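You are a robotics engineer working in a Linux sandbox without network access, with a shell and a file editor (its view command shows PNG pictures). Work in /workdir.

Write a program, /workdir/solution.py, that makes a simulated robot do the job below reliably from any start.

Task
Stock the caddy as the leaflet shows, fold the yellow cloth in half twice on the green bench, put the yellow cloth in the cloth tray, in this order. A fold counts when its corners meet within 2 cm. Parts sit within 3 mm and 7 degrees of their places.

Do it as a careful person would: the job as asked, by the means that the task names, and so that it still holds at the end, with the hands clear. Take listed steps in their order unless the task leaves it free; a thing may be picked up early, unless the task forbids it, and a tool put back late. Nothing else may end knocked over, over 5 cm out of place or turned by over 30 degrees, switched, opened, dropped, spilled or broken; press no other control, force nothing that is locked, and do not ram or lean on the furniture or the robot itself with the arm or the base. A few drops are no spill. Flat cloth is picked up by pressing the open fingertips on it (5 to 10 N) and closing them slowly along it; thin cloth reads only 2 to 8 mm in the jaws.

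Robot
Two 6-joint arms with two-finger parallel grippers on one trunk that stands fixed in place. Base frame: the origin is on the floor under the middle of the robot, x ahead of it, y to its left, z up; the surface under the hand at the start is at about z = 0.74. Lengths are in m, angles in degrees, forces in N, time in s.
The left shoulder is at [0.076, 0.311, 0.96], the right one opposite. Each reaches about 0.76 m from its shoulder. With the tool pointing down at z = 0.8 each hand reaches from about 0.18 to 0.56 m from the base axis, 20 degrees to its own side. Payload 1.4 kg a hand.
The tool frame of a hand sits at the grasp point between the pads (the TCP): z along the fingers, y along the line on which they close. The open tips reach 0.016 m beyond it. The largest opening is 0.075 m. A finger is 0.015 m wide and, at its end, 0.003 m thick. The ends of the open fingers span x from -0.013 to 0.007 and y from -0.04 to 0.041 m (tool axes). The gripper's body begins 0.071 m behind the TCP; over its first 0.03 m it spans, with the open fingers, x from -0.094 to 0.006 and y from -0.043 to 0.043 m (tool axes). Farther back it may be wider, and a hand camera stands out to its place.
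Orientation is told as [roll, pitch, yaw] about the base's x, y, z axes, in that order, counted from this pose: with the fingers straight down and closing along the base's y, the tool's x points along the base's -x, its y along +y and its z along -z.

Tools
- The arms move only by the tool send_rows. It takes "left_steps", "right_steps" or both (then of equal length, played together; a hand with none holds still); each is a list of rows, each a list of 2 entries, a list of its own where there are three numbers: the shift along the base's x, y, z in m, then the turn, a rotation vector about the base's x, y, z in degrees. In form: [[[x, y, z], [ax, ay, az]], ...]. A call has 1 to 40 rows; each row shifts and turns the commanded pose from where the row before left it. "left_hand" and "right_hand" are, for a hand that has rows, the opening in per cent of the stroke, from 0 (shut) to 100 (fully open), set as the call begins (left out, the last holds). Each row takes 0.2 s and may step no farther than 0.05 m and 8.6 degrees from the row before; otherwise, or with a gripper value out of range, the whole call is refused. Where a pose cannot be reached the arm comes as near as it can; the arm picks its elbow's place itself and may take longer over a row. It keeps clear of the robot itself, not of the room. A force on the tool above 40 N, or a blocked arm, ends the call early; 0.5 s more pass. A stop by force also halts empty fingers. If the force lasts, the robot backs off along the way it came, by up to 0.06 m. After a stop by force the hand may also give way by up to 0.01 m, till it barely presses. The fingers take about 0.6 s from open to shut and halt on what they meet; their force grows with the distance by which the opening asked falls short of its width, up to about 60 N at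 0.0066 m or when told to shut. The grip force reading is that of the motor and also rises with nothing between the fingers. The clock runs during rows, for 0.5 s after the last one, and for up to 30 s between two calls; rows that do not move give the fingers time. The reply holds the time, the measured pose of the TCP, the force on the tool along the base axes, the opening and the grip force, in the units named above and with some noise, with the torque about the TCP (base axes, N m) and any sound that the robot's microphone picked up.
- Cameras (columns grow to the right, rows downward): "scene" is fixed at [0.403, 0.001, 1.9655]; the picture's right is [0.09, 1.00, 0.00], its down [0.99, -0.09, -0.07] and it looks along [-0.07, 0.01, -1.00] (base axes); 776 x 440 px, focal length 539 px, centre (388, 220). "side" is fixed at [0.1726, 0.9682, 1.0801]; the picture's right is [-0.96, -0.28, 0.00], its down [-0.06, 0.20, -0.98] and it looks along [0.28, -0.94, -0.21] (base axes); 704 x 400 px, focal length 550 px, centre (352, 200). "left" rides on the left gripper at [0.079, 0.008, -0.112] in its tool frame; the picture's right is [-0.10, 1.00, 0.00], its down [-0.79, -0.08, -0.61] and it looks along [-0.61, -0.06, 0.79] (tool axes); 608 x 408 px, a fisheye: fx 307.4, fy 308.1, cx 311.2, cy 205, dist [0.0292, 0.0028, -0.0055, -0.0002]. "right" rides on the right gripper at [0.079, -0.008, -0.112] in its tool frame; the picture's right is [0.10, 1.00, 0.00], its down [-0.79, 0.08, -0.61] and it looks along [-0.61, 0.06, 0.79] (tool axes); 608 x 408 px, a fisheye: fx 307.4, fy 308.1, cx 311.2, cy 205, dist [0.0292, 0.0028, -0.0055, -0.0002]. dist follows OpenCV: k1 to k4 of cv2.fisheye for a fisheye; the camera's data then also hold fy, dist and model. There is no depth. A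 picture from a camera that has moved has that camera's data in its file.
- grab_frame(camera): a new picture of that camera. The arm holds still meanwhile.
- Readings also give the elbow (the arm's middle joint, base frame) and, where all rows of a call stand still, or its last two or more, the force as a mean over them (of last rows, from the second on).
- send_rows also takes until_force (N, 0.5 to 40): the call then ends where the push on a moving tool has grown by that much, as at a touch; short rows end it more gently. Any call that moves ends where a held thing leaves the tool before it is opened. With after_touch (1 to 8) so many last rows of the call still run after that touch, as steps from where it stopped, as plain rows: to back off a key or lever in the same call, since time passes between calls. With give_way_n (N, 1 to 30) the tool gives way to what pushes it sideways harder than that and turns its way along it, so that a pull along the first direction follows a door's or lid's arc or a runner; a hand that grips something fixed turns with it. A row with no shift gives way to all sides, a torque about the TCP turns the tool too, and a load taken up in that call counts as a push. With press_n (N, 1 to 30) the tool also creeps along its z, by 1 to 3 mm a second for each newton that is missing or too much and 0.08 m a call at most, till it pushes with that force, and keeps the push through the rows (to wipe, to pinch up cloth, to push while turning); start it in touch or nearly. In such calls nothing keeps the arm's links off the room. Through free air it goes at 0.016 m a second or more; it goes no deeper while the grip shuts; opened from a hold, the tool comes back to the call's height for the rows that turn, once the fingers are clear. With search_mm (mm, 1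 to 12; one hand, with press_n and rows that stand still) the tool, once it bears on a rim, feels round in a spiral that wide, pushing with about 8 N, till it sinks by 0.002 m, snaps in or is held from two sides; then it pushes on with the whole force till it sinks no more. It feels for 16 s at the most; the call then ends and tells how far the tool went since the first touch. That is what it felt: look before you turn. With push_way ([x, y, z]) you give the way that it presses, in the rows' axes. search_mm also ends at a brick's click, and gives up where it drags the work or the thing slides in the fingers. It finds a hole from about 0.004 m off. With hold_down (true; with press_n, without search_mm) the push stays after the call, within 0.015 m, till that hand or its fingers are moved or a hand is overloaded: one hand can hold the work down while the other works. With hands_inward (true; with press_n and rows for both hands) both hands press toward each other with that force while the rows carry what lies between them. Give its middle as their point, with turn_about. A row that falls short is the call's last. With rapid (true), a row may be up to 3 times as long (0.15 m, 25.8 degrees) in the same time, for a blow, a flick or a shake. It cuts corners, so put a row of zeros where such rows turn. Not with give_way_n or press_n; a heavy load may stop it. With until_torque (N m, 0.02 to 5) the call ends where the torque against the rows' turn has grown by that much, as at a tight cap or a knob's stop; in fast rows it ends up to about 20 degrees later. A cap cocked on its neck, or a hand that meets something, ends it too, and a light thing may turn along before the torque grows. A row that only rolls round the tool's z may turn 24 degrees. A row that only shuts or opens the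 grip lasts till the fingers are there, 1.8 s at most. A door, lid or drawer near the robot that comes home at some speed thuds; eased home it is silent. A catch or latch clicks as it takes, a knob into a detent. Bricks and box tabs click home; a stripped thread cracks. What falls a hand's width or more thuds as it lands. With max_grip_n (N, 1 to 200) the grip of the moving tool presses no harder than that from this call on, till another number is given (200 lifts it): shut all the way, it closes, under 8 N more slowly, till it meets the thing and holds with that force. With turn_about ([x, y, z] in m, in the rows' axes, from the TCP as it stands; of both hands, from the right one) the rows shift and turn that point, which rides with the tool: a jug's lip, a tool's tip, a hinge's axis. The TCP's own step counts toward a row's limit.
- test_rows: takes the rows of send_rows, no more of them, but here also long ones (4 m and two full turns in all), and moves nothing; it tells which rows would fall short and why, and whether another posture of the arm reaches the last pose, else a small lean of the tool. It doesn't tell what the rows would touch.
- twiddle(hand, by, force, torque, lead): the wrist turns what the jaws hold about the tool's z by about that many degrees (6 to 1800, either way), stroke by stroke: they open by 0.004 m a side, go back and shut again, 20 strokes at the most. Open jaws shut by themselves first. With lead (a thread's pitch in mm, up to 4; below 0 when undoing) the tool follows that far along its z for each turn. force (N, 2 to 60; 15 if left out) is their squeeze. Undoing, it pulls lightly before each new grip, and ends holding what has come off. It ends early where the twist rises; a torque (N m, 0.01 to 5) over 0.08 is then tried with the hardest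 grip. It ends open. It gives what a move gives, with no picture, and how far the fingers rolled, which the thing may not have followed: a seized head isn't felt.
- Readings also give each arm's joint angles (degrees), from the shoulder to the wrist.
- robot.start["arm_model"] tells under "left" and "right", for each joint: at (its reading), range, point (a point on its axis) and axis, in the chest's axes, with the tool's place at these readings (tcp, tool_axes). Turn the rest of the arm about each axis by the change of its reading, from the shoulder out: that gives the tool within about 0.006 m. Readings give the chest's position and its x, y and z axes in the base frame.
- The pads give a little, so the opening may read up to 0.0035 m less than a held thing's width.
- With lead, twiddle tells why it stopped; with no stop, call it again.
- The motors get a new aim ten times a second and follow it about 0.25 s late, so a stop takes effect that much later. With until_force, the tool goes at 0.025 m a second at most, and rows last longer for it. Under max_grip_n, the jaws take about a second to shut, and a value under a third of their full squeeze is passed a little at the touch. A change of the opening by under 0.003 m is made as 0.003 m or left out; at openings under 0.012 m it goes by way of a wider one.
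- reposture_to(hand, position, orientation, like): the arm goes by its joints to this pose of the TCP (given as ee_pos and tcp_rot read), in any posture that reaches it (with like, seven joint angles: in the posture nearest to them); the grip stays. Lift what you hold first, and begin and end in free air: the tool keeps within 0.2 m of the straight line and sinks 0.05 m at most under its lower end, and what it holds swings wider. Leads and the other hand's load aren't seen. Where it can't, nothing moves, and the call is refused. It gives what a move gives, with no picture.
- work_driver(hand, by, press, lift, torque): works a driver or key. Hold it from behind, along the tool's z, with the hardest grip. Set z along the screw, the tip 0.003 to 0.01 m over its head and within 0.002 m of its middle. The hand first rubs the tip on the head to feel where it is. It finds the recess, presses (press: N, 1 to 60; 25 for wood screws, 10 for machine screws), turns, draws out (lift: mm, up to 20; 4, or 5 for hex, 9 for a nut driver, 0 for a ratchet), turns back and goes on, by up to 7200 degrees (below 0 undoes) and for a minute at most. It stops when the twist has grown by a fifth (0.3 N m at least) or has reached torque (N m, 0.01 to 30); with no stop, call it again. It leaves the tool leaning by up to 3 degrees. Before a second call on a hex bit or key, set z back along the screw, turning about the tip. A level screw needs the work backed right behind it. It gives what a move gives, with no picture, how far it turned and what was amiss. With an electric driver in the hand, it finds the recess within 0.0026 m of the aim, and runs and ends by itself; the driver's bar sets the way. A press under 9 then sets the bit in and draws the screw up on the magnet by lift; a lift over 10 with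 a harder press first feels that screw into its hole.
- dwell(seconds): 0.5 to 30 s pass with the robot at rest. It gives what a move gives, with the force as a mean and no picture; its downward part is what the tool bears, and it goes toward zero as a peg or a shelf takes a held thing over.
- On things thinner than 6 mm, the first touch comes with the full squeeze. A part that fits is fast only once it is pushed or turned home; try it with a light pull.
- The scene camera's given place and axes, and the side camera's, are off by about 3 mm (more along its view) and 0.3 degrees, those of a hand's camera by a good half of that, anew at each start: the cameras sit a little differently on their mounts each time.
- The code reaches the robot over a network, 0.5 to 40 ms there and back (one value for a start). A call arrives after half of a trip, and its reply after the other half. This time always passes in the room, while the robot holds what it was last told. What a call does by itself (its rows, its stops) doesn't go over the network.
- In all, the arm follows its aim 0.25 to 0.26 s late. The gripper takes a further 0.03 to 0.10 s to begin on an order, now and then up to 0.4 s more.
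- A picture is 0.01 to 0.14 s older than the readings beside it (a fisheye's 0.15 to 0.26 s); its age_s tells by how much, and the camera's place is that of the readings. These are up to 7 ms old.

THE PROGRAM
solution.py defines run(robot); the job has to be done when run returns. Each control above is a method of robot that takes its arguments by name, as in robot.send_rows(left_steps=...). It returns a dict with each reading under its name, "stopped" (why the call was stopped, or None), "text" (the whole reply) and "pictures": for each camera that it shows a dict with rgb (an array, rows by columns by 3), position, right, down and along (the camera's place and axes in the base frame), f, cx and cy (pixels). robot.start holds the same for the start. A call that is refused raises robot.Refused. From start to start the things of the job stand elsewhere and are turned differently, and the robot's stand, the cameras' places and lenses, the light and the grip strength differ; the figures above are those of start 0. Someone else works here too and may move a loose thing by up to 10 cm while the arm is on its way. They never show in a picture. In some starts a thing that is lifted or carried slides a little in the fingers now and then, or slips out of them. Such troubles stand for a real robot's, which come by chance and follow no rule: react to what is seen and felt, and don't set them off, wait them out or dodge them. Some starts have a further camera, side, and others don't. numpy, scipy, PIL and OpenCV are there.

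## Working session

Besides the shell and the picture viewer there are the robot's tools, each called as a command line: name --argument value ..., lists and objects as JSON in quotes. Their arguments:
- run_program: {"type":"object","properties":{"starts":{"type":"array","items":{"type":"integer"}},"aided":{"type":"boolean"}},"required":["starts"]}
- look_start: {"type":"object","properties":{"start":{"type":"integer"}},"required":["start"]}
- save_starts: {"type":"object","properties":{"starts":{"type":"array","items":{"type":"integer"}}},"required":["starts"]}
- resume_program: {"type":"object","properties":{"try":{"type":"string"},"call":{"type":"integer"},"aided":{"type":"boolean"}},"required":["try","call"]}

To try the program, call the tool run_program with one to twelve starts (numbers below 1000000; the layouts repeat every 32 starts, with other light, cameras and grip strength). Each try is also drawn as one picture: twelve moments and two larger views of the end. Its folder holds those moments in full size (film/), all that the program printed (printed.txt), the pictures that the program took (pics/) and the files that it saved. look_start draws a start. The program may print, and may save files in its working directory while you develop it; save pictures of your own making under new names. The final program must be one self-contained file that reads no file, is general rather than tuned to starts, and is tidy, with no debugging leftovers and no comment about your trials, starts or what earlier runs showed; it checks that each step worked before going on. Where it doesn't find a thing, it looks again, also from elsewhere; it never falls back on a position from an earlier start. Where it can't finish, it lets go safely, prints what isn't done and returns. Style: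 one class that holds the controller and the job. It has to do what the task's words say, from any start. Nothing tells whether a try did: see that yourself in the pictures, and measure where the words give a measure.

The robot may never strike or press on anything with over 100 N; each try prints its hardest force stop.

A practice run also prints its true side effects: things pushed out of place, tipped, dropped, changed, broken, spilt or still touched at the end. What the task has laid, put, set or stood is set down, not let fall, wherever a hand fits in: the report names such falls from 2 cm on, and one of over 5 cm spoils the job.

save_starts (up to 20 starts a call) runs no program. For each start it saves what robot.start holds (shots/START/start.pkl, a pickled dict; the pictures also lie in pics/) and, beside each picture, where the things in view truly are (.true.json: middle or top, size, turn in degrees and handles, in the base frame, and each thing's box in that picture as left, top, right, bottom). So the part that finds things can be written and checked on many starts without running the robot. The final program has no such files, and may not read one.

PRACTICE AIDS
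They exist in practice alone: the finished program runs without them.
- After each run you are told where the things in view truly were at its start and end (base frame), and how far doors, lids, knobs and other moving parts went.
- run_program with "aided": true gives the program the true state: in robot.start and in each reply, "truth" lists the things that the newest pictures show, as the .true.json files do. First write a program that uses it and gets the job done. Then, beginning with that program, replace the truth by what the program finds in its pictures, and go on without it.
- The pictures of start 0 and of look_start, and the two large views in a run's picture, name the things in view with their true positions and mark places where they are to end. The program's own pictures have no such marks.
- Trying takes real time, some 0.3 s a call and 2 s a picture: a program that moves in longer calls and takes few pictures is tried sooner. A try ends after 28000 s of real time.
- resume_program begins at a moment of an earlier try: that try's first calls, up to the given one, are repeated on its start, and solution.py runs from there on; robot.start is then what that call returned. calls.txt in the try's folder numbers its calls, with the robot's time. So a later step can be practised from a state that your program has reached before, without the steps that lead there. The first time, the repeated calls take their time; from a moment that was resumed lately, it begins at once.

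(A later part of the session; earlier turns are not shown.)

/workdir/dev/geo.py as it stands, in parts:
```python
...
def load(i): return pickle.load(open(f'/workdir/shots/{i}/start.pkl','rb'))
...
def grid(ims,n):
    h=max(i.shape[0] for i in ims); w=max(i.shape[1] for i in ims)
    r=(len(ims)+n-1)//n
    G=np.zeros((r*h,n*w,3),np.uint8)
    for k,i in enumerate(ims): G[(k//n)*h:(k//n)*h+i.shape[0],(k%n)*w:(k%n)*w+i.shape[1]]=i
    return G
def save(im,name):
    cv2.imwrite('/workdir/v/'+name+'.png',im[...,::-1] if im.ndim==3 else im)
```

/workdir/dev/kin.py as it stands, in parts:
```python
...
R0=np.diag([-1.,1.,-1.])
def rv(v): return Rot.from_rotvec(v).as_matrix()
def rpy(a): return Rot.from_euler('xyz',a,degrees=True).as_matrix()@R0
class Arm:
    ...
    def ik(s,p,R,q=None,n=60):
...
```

View /workdir/v/a.png

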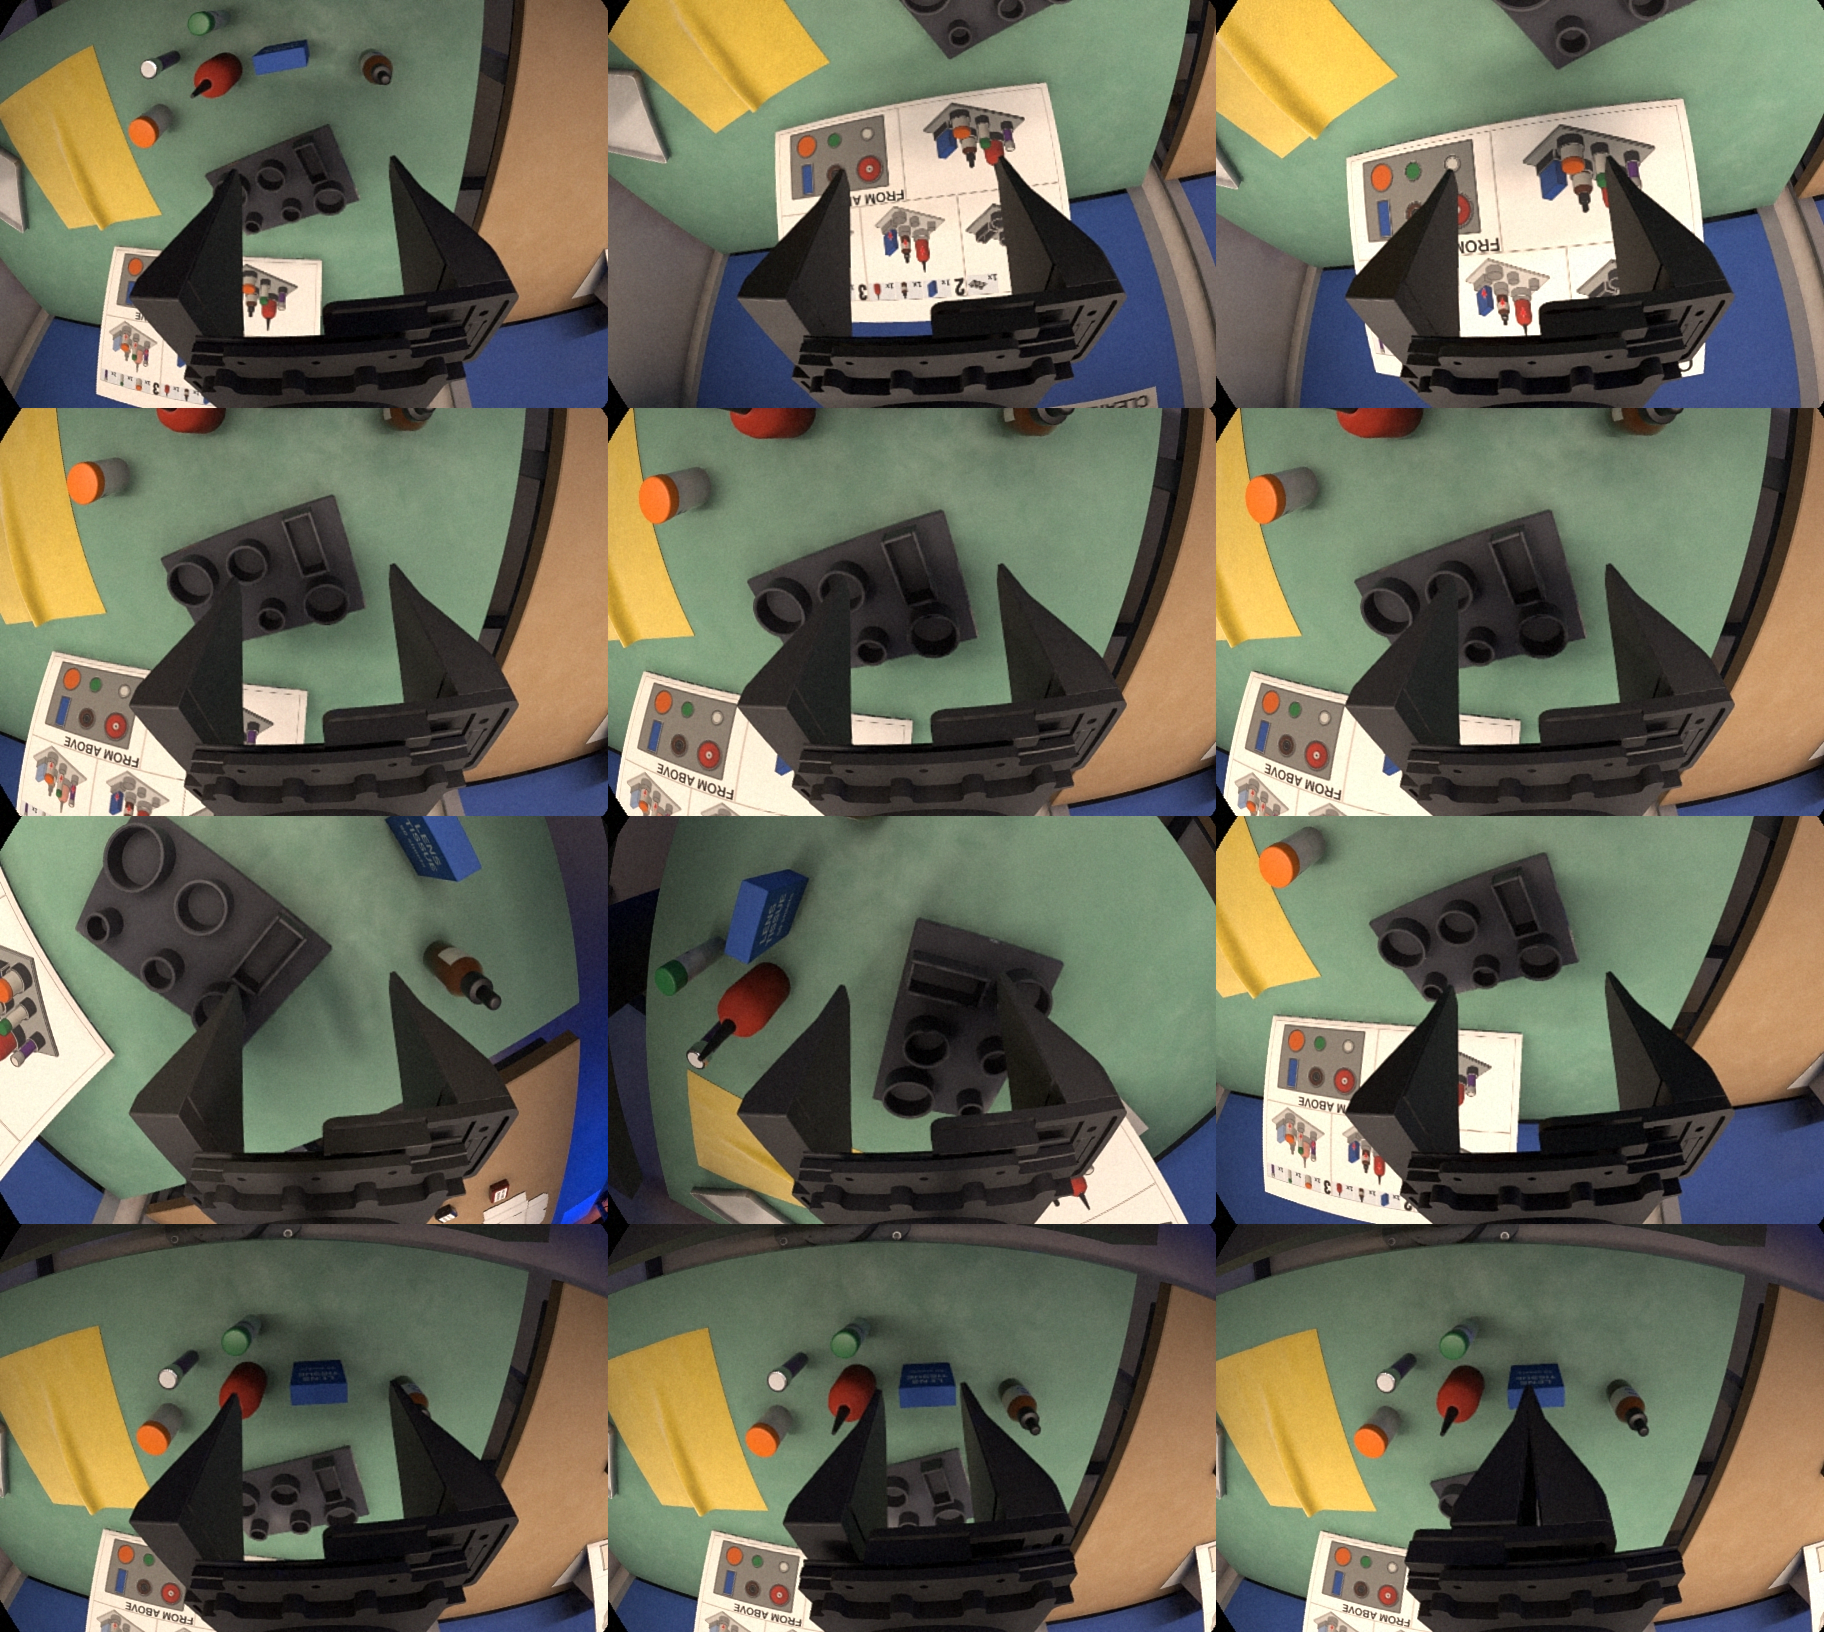

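```bash
cd /workdir/dev; python3 - <<'E'
from geo import *
ims=[]
for i,box in [(18,(0,50,340,290)),(8,(0,80,330,330))]:
    im=load(i)['pictures']['side']['rgb'][box[1]:box[3],box[0]:box[2]]
    ims.append(cv2.resize(im,None,fx=3,fy=3,interpolation=cv2.INTER_CUBIC))
log=pickle.load(open('../runs/004_start0/log.pkl','rb'))
im=log[1]['pictures']['left']['rgb'][70:330,150:480][::-1,::-1]
ims.append(cv2.resize(im,None,fx=3,fy=3,interpolation=cv2.INTER_CUBIC))
im=log[0]['pictures']['left']['rgb'][230:408,80:340][::-1,::-1]
ims.append(cv2.resize(im,None,fx=3.8,fy=3.8,interpolation=cv2.INTER_CUBIC))
save(grid(ims,2),'a')
E
```

```text
(no output)
```

View /workdir/v/a.png

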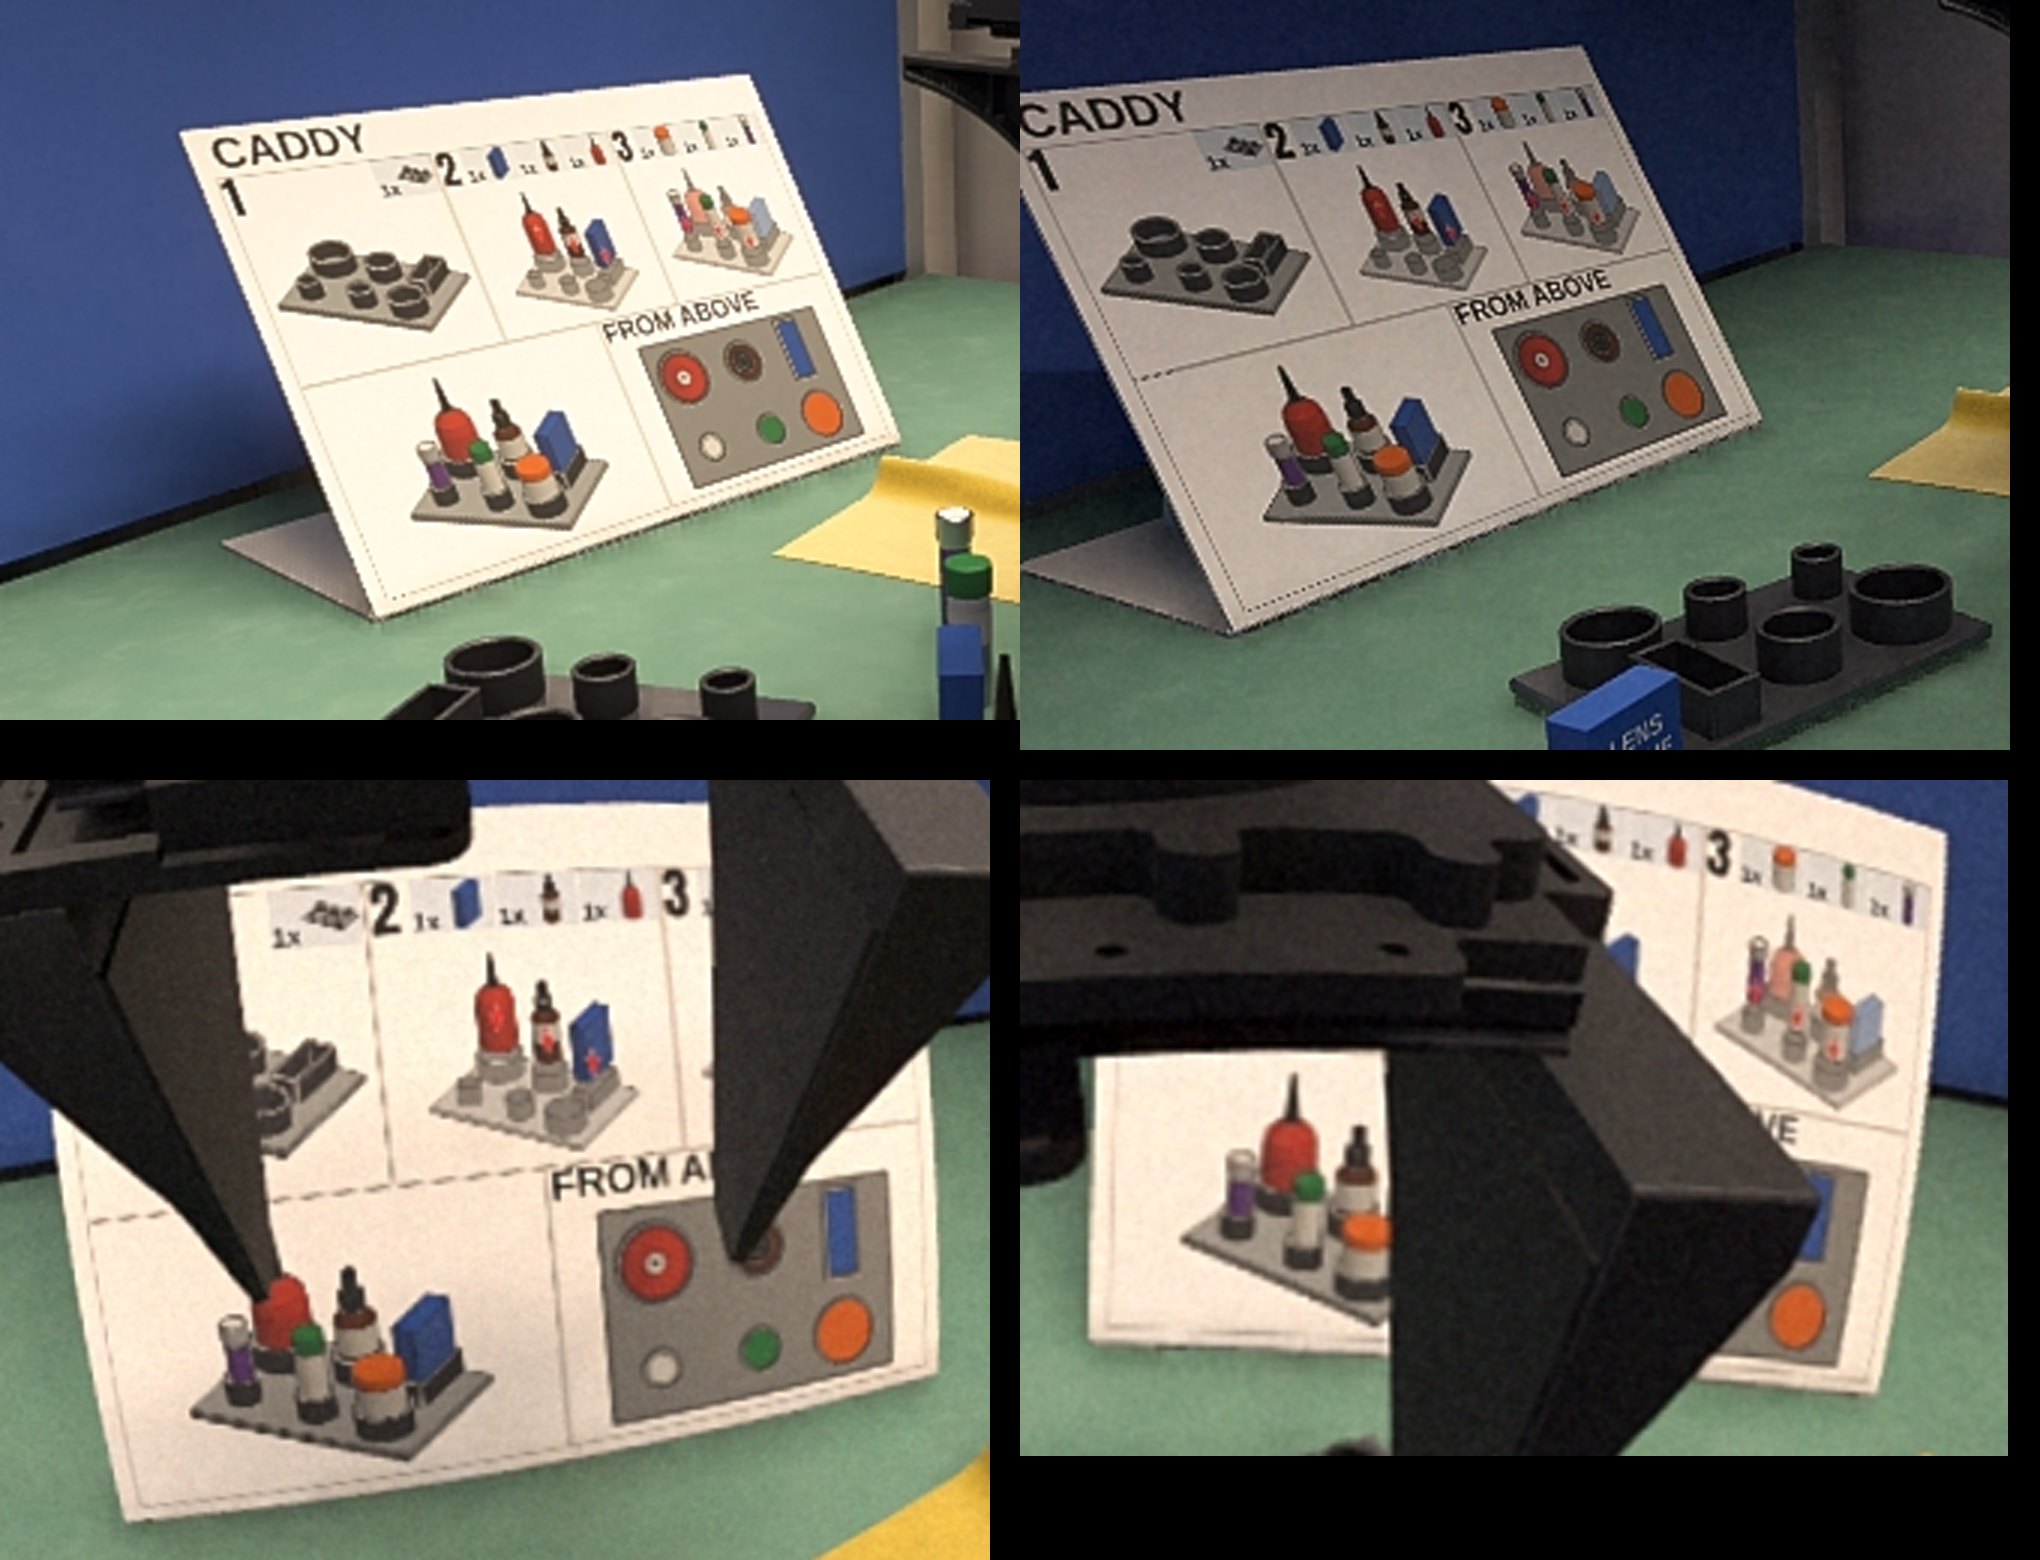

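```bash
cd /workdir/dev; cat > expbase.py <<'E'
import numpy as np, time, pickle
from scipy.spatial.transform import Rotation as Rot
np.set_printoptions(precision=4,suppress=True,linewidth=200)
class X:
    def __init__(s,robot):
        s.robot=robot; st=robot.start; s.last=st
        s.arm={h:Arm(st,h) for h in ['left','right']}
        s.cmd={h:[np.array(st[h+'_ee_pos']),rpy(st[h+'_tcp_rot'])] for h in ['left','right']}
        s.log=[('start',None,st)]; s.truth=st.get('truth')
    def pose(s,h): return np.array(s.last[h+'_ee_pos']),rpy(s.last[h+'_tcp_rot'])
    def q(s,h): return np.radians(np.array(s.last[h+'_joint angles'])[[0,1,3,4,5,6]])
    def sync(s,h): s.cmd[h]=list(s.pose(h))
    def ori(s,h,p,tilt,spin=0):
        b=np.array([.06,.3 if h=='left' else -.3]); az=np.arctan2(p[1]-b[1],p[0]-b[0])
        return rv([0,0,az])@rv([0,-np.radians(tilt),0])@rv([0,0,np.radians(spin)])@R0
    def go(s,goals,hand={},hold=0,step=0.035,tag='',**kw):
        n=1;D={}
        for h,(p,R) in goals.items():
            p0,Ra=s.cmd[h];d=np.array(p)-p0;w=np.degrees(Rot.from_matrix(R@Ra.T).as_rotvec())
            q,e=s.arm[h].ik(np.array(p),R,s.q(h))
            if e>5e-4: print('UNREACHABLE',h,p,e,np.degrees(q));return None
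            n=max(n,int(np.ceil(max(np.linalg.norm(d)/step,np.linalg.norm(w)/7.5))));D[h]=d,w
        for h,(d,w) in D.items():
            kw[h+'_steps']=[[list(d/n),list(w/n)]]*n+[[[0,0,0],[0,0,0]]]*hold
            s.cmd[h]=[np.array(goals[h][0],float),goals[h][1]]
        for h,v in hand.items(): kw[h+'_hand']=v
        t=time.time();r=s.last=s.robot.send_rows(**kw)
        s.log.append(('go',dict(cmd={h:list(v) for h,v in s.cmd.items()},kw=kw,tag=tag),r))
        for h in goals:
            p,R=s.pose(h)
            print(tag,h,'n',n,'wall %.1f t %.1f'%(time.time()-t,r['time']),p,'err',(1000*(p-s.cmd[h][0])).round(1),np.degrees(Rot.from_matrix(R@s.cmd[h][1].T).as_rotvec()).round(1),'F',r[h+'_ft_force'],'gap',r[h+'_finger_gap'],r[h+'_grip_force'],r['stopped'] or '')
        return r
    def pic(s,c,tag=''):
        r=s.robot.grab_frame(camera=c); s.truth=r.get('truth',s.truth)
        s.log.append(('pic',dict(cam=c,tag=tag,last=s.last),r));return r['pictures'][c]
    def thing(s,name): return [t for t in s.truth if t['name']==name][0]
    def dump(s): pickle.dump(s.log,open('log.pkl','wb'))
E
cat > e1.py <<'E'
def run(robot):
    x=X(robot)
    try:
        def L(p,tilt,spin=0,h='left',pic=True,**kw):
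            r=x.go({h:(p,x.ori(h,p,tilt,spin))},**kw)
            if r and pic: x.pic(h)
        L([0.3,-0.45,1.0],0,h='right',pic=False)
        for p,t,sp in [([.40,.3,.98],0,0),([.45,.25,.92],0,0),([.48,.24,.86],0,0),([.48,.24,.82],0,0),([.50,.24,.82],20,0),([.53,.22,.83],35,0),([.50,.30,.88],10,45),([.50,.20,.88],10,-45),([.50,.30,.88],10,90),([.50,.20,.88],10,-90),
                       ([.55,.24,.92],20,0),([.40,.24,.92],-15,0),([.30,.24,.95],10,0),([.22,.24,.95],20,0),([.40,.45,.95],10,-60),([.40,.05,.95],10,70),([.45,.25,.92],0,0),([.45,.25,1.02],0,0),([.45,.25,.92],0,0)]:
            L(p,t,sp)
        # small steps
        p=np.array([.48,.24,.86]);R=x.ori('left',p,10)
        x.go({'left':(p,R)})
        for ax in range(3):
            for d in [2,2,2,2,2,-2,-2,-2,-2,-2,-2,-2]:
                p=p.copy();p[ax]+=d/1000;x.go({'left':(p,R)},tag='s%d'%ax)
        x.pic('left')
        x.go({'left':(p,R)},hold=15);x.go({'left':(p,R)},hold=15)
        L([.36,.16,.95],0,0)
        for p,t,sp in [([.36,-.05,.90],30,90),([.36,-.05,.92],50,45),([.25,-.02,.95],50,0)]:
            L(p,t,sp,h='right')
        L([.3,.5,1.0],0,0,pic=False)
        for p,t,sp in [([.42,.08,.92],20,45),([.45,.1,.88],30,0),([.42,.08,.92],20,90),([.40,.0,.95],10,20),([.35,-.15,.92],0,0),([.35,-.35,.92],0,0)]:
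            L(p,t,sp,h='right')
        x.pic('scene')
    finally: x.dump()
E
cat kin.py expbase.py e1.py > ../solution.py
```

```text
(no output)
```

run_program --starts '[0]' --aided true

```text
start 0: the program ran to its end; ended at 96 s after 97 calls; force stops 0; side effects: none; picture: runs/005_start0/film.png
truly, at the start (base frame, m): caddy middle [0.508, 0.238, 0.757], turned 108.0 degrees; blue tissue pack middle [0.32, 0.267, 0.775], turned -176.0 degrees; red air blower middle [0.333, 0.189, 0.797], turned 102.0 degrees; dropper bottle middle [0.339, 0.366, 0.787], turned -124.0 degrees; purple inspection torch middle [0.305, 0.123, 0.775], turned 41.0 degrees; swab tube middle [0.27, 0.195, 0.779], turned -106.0 degrees; finger cot jar middle [0.382, 0.081, 0.77], turned 83.0 degrees; yellow cloth middle [0.419, -0.131, 0.742], its own corners [[0.257, 0.002, 0.741], [0.287, -0.293, 0.741], [0.579, -0.248, 0.741], [0.553, 0.018, 0.741]], 95% lying open; green bench top [0.58, -0.1, 0.74], turned 90.0 degrees; cloth tray top [0.423, -0.43, 0.744], turned 53.0 degrees
truly, at the end (base frame, m): caddy middle [0.508, 0.238, 0.757], turned 108.0 degrees; blue tissue pack middle [0.32, 0.267, 0.775], turned -176.0 degrees; red air blower middle [0.333, 0.189, 0.797], turned 102.0 degrees; dropper bottle middle [0.339, 0.366, 0.787], turned -124.0 degrees; purple inspection torch middle [0.305, 0.123, 0.775], turned 41.0 degrees; swab tube middle [0.27, 0.195, 0.779], turned -106.0 degrees; finger cot jar middle [0.382, 0.081, 0.77], turned 83.0 degrees; yellow cloth middle [0.419, -0.131, 0.742], its own corners [[0.257, 0.002, 0.741], [0.287, -0.293, 0.741], [0.579, -0.248, 0.741], [0.553, 0.018, 0.741]], 95% lying open; green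 bench top [0.58, -0.1, 0.74], turned 90.0 degrees; cloth tray top [0.423, -0.43, 0.744], turned 53.0 degrees; cloth tray middle [0.423, -0.43, 0.751], turned -127.0 degrees
.8, 1.0, -1.4] gap 0.0749 0.1 
s2 left n 1 wall 0.7 t 58.6 [0.4726 0.2392 0.8606] err [-3.4  3.2 -7.4] [0.1 1.2 0.1] F [2.3, 0.6, -0.9] gap 0.0749 0.0 
s2 left n 1 wall 1.2 t 59.3 [0.4727 0.2391 0.8605] err [-3.3  3.1 -5.5] [0.1 1.2 0.1] F [2.8, -0.1, -0.9] gap 0.0749 0.0 
s2 left n 1 wall 0.8 t 60.1 [0.4736 0.2391 0.8603] err [-2.4  3.1 -3.7] [0.  0.9 0.1] F [2.8, -0.4, -0.8] gap 0.0749 0.1 
s2 left n 1 wall 0.8 t 60.8 [0.4747 0.2387 0.8598] err [-1.3  2.7 -2.2] [-0.1  0.6  0.1] F [2.7, -0.4, 0.4] gap 0.0749 0.1 
s2 left n 1 wall 0.7 t 61.5 [0.4752 0.2386 0.8595] err [-0.8  2.6 -0.5] [-0.1  0.5  0.1] F [2.5, -0.3, 0.6] gap 0.0749 0.0 
s2 left n 1 wall 0.8 t 62.3 [0.4748 0.2386 0.8573] err [-1.2  2.6 -0.7] [-0.1  0.5  0.1] F [0.1, 0.0, 0.2] gap 0.0749 0.0 
s2 left n 1 wall 0.7 t 63.0 [0.4756 0.2384 0.8568] err [-0.4  2.4  0.8] [-0.2  0.2  0.1] F [2.4, -0.6, 0.7] gap 0.0749 0.0 
 left n 1 wall 3.2 t 66.8 [0.4756 0.2383 0.8566] err [-0.4  2.3  0.6] [-0.2  0.2  0.1] F [1.5, -0.3, 0.4] gap 0.0749 0.2 
 left n 1 wall 3.7 t 70.5 [0.4754 0.2382 0.8565] err [-0.6  2.2  0.5] [-0.2  0.2  0.1] F [2.2, 0.1, 0.5] gap 0.0749 0.1 
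 left n 5 wall 1.6 t 72.0 [0.3581 0.1636 0.9416] err [-1.9  3.6 -8.4] [0.5 1.  0.4] F [-2.0, 1.6, -2.6] gap 0.0749 0.1 
 right n 22 wall 5.1 t 77.0 [ 0.3571 -0.0554  0.9   ] err [-2.9 -5.4  0. ] [-0.2  0.5 -0.6] F [-2.6, -2.5, -1.0] gap 0.0749 0.0 
 right n 7 wall 2.1 t 79.0 [ 0.3582 -0.0479  0.9188] err [-1.8  2.1 -1.2] [-0.4  0.6  0.8] F [2.0, 2.4, 0.3] gap 0.0749 0.1 
 right n 5 wall 1.7 t 80.5 [ 0.252  -0.0197  0.9528] err [2.  0.3 2.8] [ 0.3 -0.5 -0. ] F [1.9, 0.8, 0.3] gap 0.0749 0.0 
 left n 10 wall 2.8 t 83.1 [0.2983 0.5012 1.0008] err [-1.7  1.2  0.8] [ 0.8 -0.1 -0.4] F [-3.9, -4.4, -3.4] gap 0.0749 0.0 
 right n 7 wall 2.2 t 85.0 [0.4171 0.0817 0.9241] err [-2.9  1.7  4.1] [ 0.6 -0.   0.3] F [-6.8, -6.2, -2.2] gap 0.0749 0.0 
 right n 7 wall 2.1 t 87.0 [0.4485 0.1036 0.888 ] err [-1.5  3.6  8. ] [ 0.4 -0.5  0.8] F [4.7, 3.4, 1.8] gap 0.0749 0.0 
 right n 13 wall 3.2 t 90.2 [0.4229 0.0816 0.9151] err [ 2.9  1.6 -4.9] [ 0.1  0.4 -0.5] F [3.7, 4.2, 1.9] gap 0.0749 0.2 
 right n 11 wall 3.2 t 92.9 [0.399  0.0018 0.9518] err [-1.   1.8  1.8] [-0.2 -0.6  0.7] F [0.1, 1.5, 1.2] gap 0.0749 0.0 
 right n 5 wall 1.7 t 94.5 [ 0.35   -0.1476  0.9192] err [ 0.   2.4 -0.8] [-0.5  0.4  0.8] F [4.8, 3.3, 0.8] gap 0.0749 0.0 
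 right n 6 wall 2.0 t 96.3 [ 0.3486 -0.3497  0.9188] err [-1.4  0.3 -1.2] [-0.3  0.4 -0.2] F [1.6, -0.5, -0.8] gap 0.0749 0.0
```

```bash
cd /workdir; head -56 runs/005_start0/printed.txt | sed 's/wall [0-9.]* //; s/gap.*//' | cut -c1-150; cd dev; python3 - <<'E'
from geo import *
log=pickle.load(open('../runs/005_start0/log.pkl','rb'))
P=[r['pictures'][m['cam']] for k,m,r in log if k=='pic']
print(len(P))
save(grid([P[i]['rgb'] for i in [3,4,21,22]],2),'a')
E
```

```text
 right n 11 t 2.9 [ 0.2992 -0.4509  0.9995] err [-0.8 -0.9 -0.5] [-0.4 -0.1 -0.1] F [-3.2, 3.0, -2.9] 
 left n 7 t 4.8 [0.399  0.3026 0.9809] err [-1.   2.6  0.9] [ 0.  -0.5  0. ] F [-7.0, 1.3, -4.1] 
 left n 3 t 6.0 [0.4461 0.2517 0.9229] err [-3.9  1.7  2.9] [-0.1  0.   0.2] F [-6.8, 1.7, -1.8] 
 left n 2 t 6.9 [0.477  0.2415 0.8639] err [-3.   1.5  3.9] [-0.2  0.   0.2] F [-2.2, 1.0, -0.5] 
 left n 2 t 7.9 [0.4834 0.2409 0.8268] err [3.4 0.9 6.8] [-0.3 -1.   0.2] F [1.0, 0.1, 1.5] 
 left n 3 t 9.1 [0.499  0.2403 0.8158] err [-1.   0.3 -4.2] [0.1 0.7 0.1] F [5.8, -1.6, -0.8] 
 left n 3 t 10.2 [0.5293 0.2227 0.8233] err [-0.7  2.7 -6.7] [0.3 1.1 0.4] F [2.0, 0.2, 0.3] 
 left n 8 t 12.4 [0.4994 0.299  0.8823] err [-0.6 -1.   2.3] [ 0.7 -0.7 -0.4] F [-3.8, -0.7, -0.8] 
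 left n 14 t 15.8 [0.5016 0.2007 0.882 ] err [1.6 0.7 2. ] [-0.5 -0.2  0.5] F [4.0, -1.3, 0.7] 
 left n 20 t 20.3 [0.4999 0.2992 0.876 ] err [-0.1 -0.8 -4. ] [ 0.1  1.  -0.3] F [5.6, 0.9, 0.2] 
UNREACHABLE left [0.5, 0.2, 0.88] 0.5514748133142185 [ 15.174   10.3163 123.2814  36.3801  90.8694 118.    ]
 left n 13 t 23.5 [0.5498 0.2434 0.9242] err [-0.2  3.4  4.2] [ 0.1 -0.6  1.1] F [-5.1, 0.3, -1.9] 
 left n 5 t 25.1 [0.4029 0.2407 0.9171] err [ 2.9  0.7 -2.9] [ 0.2 -0.5  0.2] F [7.7, -0.9, 1.0] 
 left n 4 t 26.4 [0.3021 0.241  0.9509] err [2.1 1.  0.9] [0.2 0.4 0.6] F [3.1, 0.1, 1.7] 
 left n 3 t 27.6 [0.2239 0.2413 0.9526] err [3.9 1.3 2.6] [ 0.1 -0.3  0.7] F [1.3, 0.2, 2.1] 
 left n 8 t 29.8 [0.3988 0.4477 0.9498] err [-1.2 -2.3 -0.2] [-0.1 -0.6  0.3] F [-4.6, -3.0, -1.2] 
 left n 12 t 32.8 [0.396  0.0548 0.9513] err [-4.   4.8  1.3] [ 0.2  0.  -0.1] F [-5.5, 3.0, -2.1] 
 left n 6 t 34.6 [0.4487 0.2506 0.9238] err [-1.3  0.6  3.8] [-0.5 -0.6  0.5] F [-4.6, -0.1, -1.1] 
UNREACHABLE left [0.45, 0.25, 1.02] 0.12333070739486686 [ 7.3447 52.6486 12.4972 88.     89.9976  0.0159]
 left n 1 t 35.4 [0.4489 0.2507 0.9238] err [-1.1  0.7  3.8] [-0.5 -0.6  0.5] F [-3.2, 0.7, -1.0] 
 left n 2 t 36.6 [0.4801 0.2435 0.8601] err [0.1 3.5 0.1] [-0.1 -0.1  0.6] F [6.3, -0.3, -0.4] 
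s0 left n 1 t 37.3 [0.4794 0.2435 0.8593] err [-2.6  3.5 -0.7] [-0.1  0.1  0.5] F [-3.6, 0.8, -0.1] 
s0 left n 1 t 38.0 [0.4827 0.2423 0.862 ] err [-1.3  2.3  2. ] [-0.2 -0.5  0.5] F [-4.1, 0.5, -0.9] 
s0 left n 1 t 38.8 [0.4847 0.2422 0.8625] err [-1.3  2.2  2.5] [-0.2 -0.6  0.5] F [-5.2, 0.9, -0.9] 
s0 left n 1 t 39.5 [0.4878 0.2416 0.8624] err [-0.2  1.6  2.4] [-0.2 -0.6  0.5] F [-6.9, 1.2, -0.7] 
s0 left n 1 t 40.2 [0.4888 0.2416 0.8628] err [-1.2  1.6  2.8] [-0.2 -0.6  0.4] F [-4.9, 0.6, -0.2] 
s0 left n 1 t 41.0 [0.4888 0.2415 0.8629] err [0.8 1.5 2.9] [-0.2 -0.6  0.4] F [-1.0, 1.1, -0.3] 
s0 left n 1 t 41.7 [0.4885 0.2415 0.8628] err [2.5 1.5 2.8] [-0.2 -0.6  0.4] F [1.3, -1.1, 0.0] 
s0 left n 1 t 42.4 [0.4847 0.242  0.8599] err [ 0.7  2.  -0.1] [-0.1  0.1  0.4] F [4.3, -0.3, 0.4] 
s0 left n 1 t 43.2 [0.4808 0.2425 0.8562] err [-1.2  2.5 -3.8] [0.  0.8 0.4] F [4.2, 0.0, 0.5] 
s0 left n 1 t 43.9 [0.479  0.2421 0.8548] err [-1.   2.1 -5.2] [0.  0.9 0.4] F [8.2, -1.3, -0.2] 
s0 left n 1 t 44.6 [0.4764 0.2424 0.8557] err [-1.6  2.4 -4.3] [0.  1.  0.4] F [6.7, -0.3, -0.1] 
s0 left n 1 t 45.4 [0.4741 0.2427 0.8554] err [-1.9  2.7 -4.6] [0.  1.  0.3] F [2.6, -1.0, -1.1] 
s1 left n 1 t 46.1 [0.4741 0.2434 0.8554] err [-1.9  1.4 -4.6] [0.  1.  0.4] F [3.0, 1.1, -0.3] 
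s1 left n 1 t 46.8 [0.4736 0.245  0.8554] err [-2.4  1.  -4.6] [0.  0.9 0.4] F [4.1, -0.1, -0.5] 
s1 left n 1 t 47.6 [0.4732 0.2455 0.8551] err [-2.8 -0.5 -4.9] [0.1 0.9 0.3] F [5.0, -0.5, -0.8] 
s1 left n 1 t 48.3 [0.4734 0.2473 0.855 ] err [-2.6 -0.7 -5. ] [0.  1.  0.3] F [2.9, -1.2, 0.9] 
s1 left n 1 t 49.0 [0.4739 0.25   0.8552] err [-2.1  0.  -4.8] [0.1 0.9 0.4] F [1.8, -0.7, -1.0] 
s1 left n 1 t 49.8 [0.4738 0.2495 0.8551] err [-2.2  1.5 -4.9] [0.1 0.9 0.3] F [2.2, -0.2, 0.1] 
s1 left n 1 t 50.5 [0.4735 0.248  0.8551] err [-2.5  2.  -4.9] [0.1 0.9 0.2] F [3.4, -0.6, 0.0] 
s1 left n 1 t 51.2 [0.4735 0.2476 0.8551] err [-2.5  3.6 -4.9] [0.1 0.9 0.2] F [1.3, -0.1, 0.2] 
s1 left n 1 t 52.0 [0.4732 0.2459 0.8553] err [-2.8  3.9 -4.7] [0.1 0.9 0.2] F [2.4, -0.1, 0.0] 
s1 left n 1 t 52.7 [0.4731 0.2445 0.8552] err [-2.9  4.5 -4.8] [0.  0.9 0.1] F [0.3, 1.1, -0.2] 
s1 left n 1 t 53.5 [0.4727 0.2416 0.8552] err [-3.3  3.6 -4.8] [0.  0.9 0.1] F [0.4, 0.0, -1.0] 
s1 left n 1 t 54.2 [0.4725 0.2395 0.8552] err [-3.5  3.5 -4.8] [0.  0.9 0.1] F [0.5, 0.7, -0.9] 
s2 left n 1 t 54.9 [0.473  0.2394 0.8563] err [-3.   3.4 -5.7] [0.  0.8 0.1] F [-1.3, 0.6, -0.7] 
s2 left n 1 t 55.6 [0.4734 0.2392 0.8574] err [-2.6  3.2 -6.6] [0.  0.8 0.1] F [-1.2, 1.1, -2.1] 
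s2 left n 1 t 56.4 [0.4725 0.2392 0.8577] err [-3.5  3.2 -8.3] [0.  1.  0.1] F [-0.9, 0.1, -2.3] 
s2 left n 1 t 57.1 [0.472  0.2393 0.859 ] err [-4.   3.3 -9. ] [0.1 1.2 0.1] F [0.8, 0.8, -1.5] 
s2 left n 1 t 57.9 [0.4726 0.2393 0.8606] err [-3.4  3.3 -9.4] [0.1 1.2 0.1] F [-0.8, 1.0, -1.4] 
s2 left n 1 t 58.6 [0.4726 0.2392 0.8606] err [-3.4  3.2 -7.4] [0.1 1.2 0.1] F [2.3, 0.6, -0.9] 
s2 left n 1 t 59.3 [0.4727 0.2391 0.8605] err [-3.3  3.1 -5.5] [0.1 1.2 0.1] F [2.8, -0.1, -0.9] 
s2 left n 1 t 60.1 [0.4736 0.2391 0.8603] err [-2.4  3.1 -3.7] [0.  0.9 0.1] F [2.8, -0.4, -0.8] 
s2 left n 1 t 60.8 [0.4747 0.2387 0.8598] err [-1.3  2.7 -2.2] [-0.1  0.6  0.1] F [2.7, -0.4, 0.4] 
s2 left n 1 t 61.5 [0.4752 0.2386 0.8595] err [-0.8  2.6 -0.5] [-0.1  0.5  0.1] F [2.5, -0.3, 0.6] 
s2 left n 1 t 62.3 [0.4748 0.2386 0.8573] err [-1.2  2.6 -0.7] [-0.1  0.5  0.1] F [0.1, 0.0, 0.2] 
29
```

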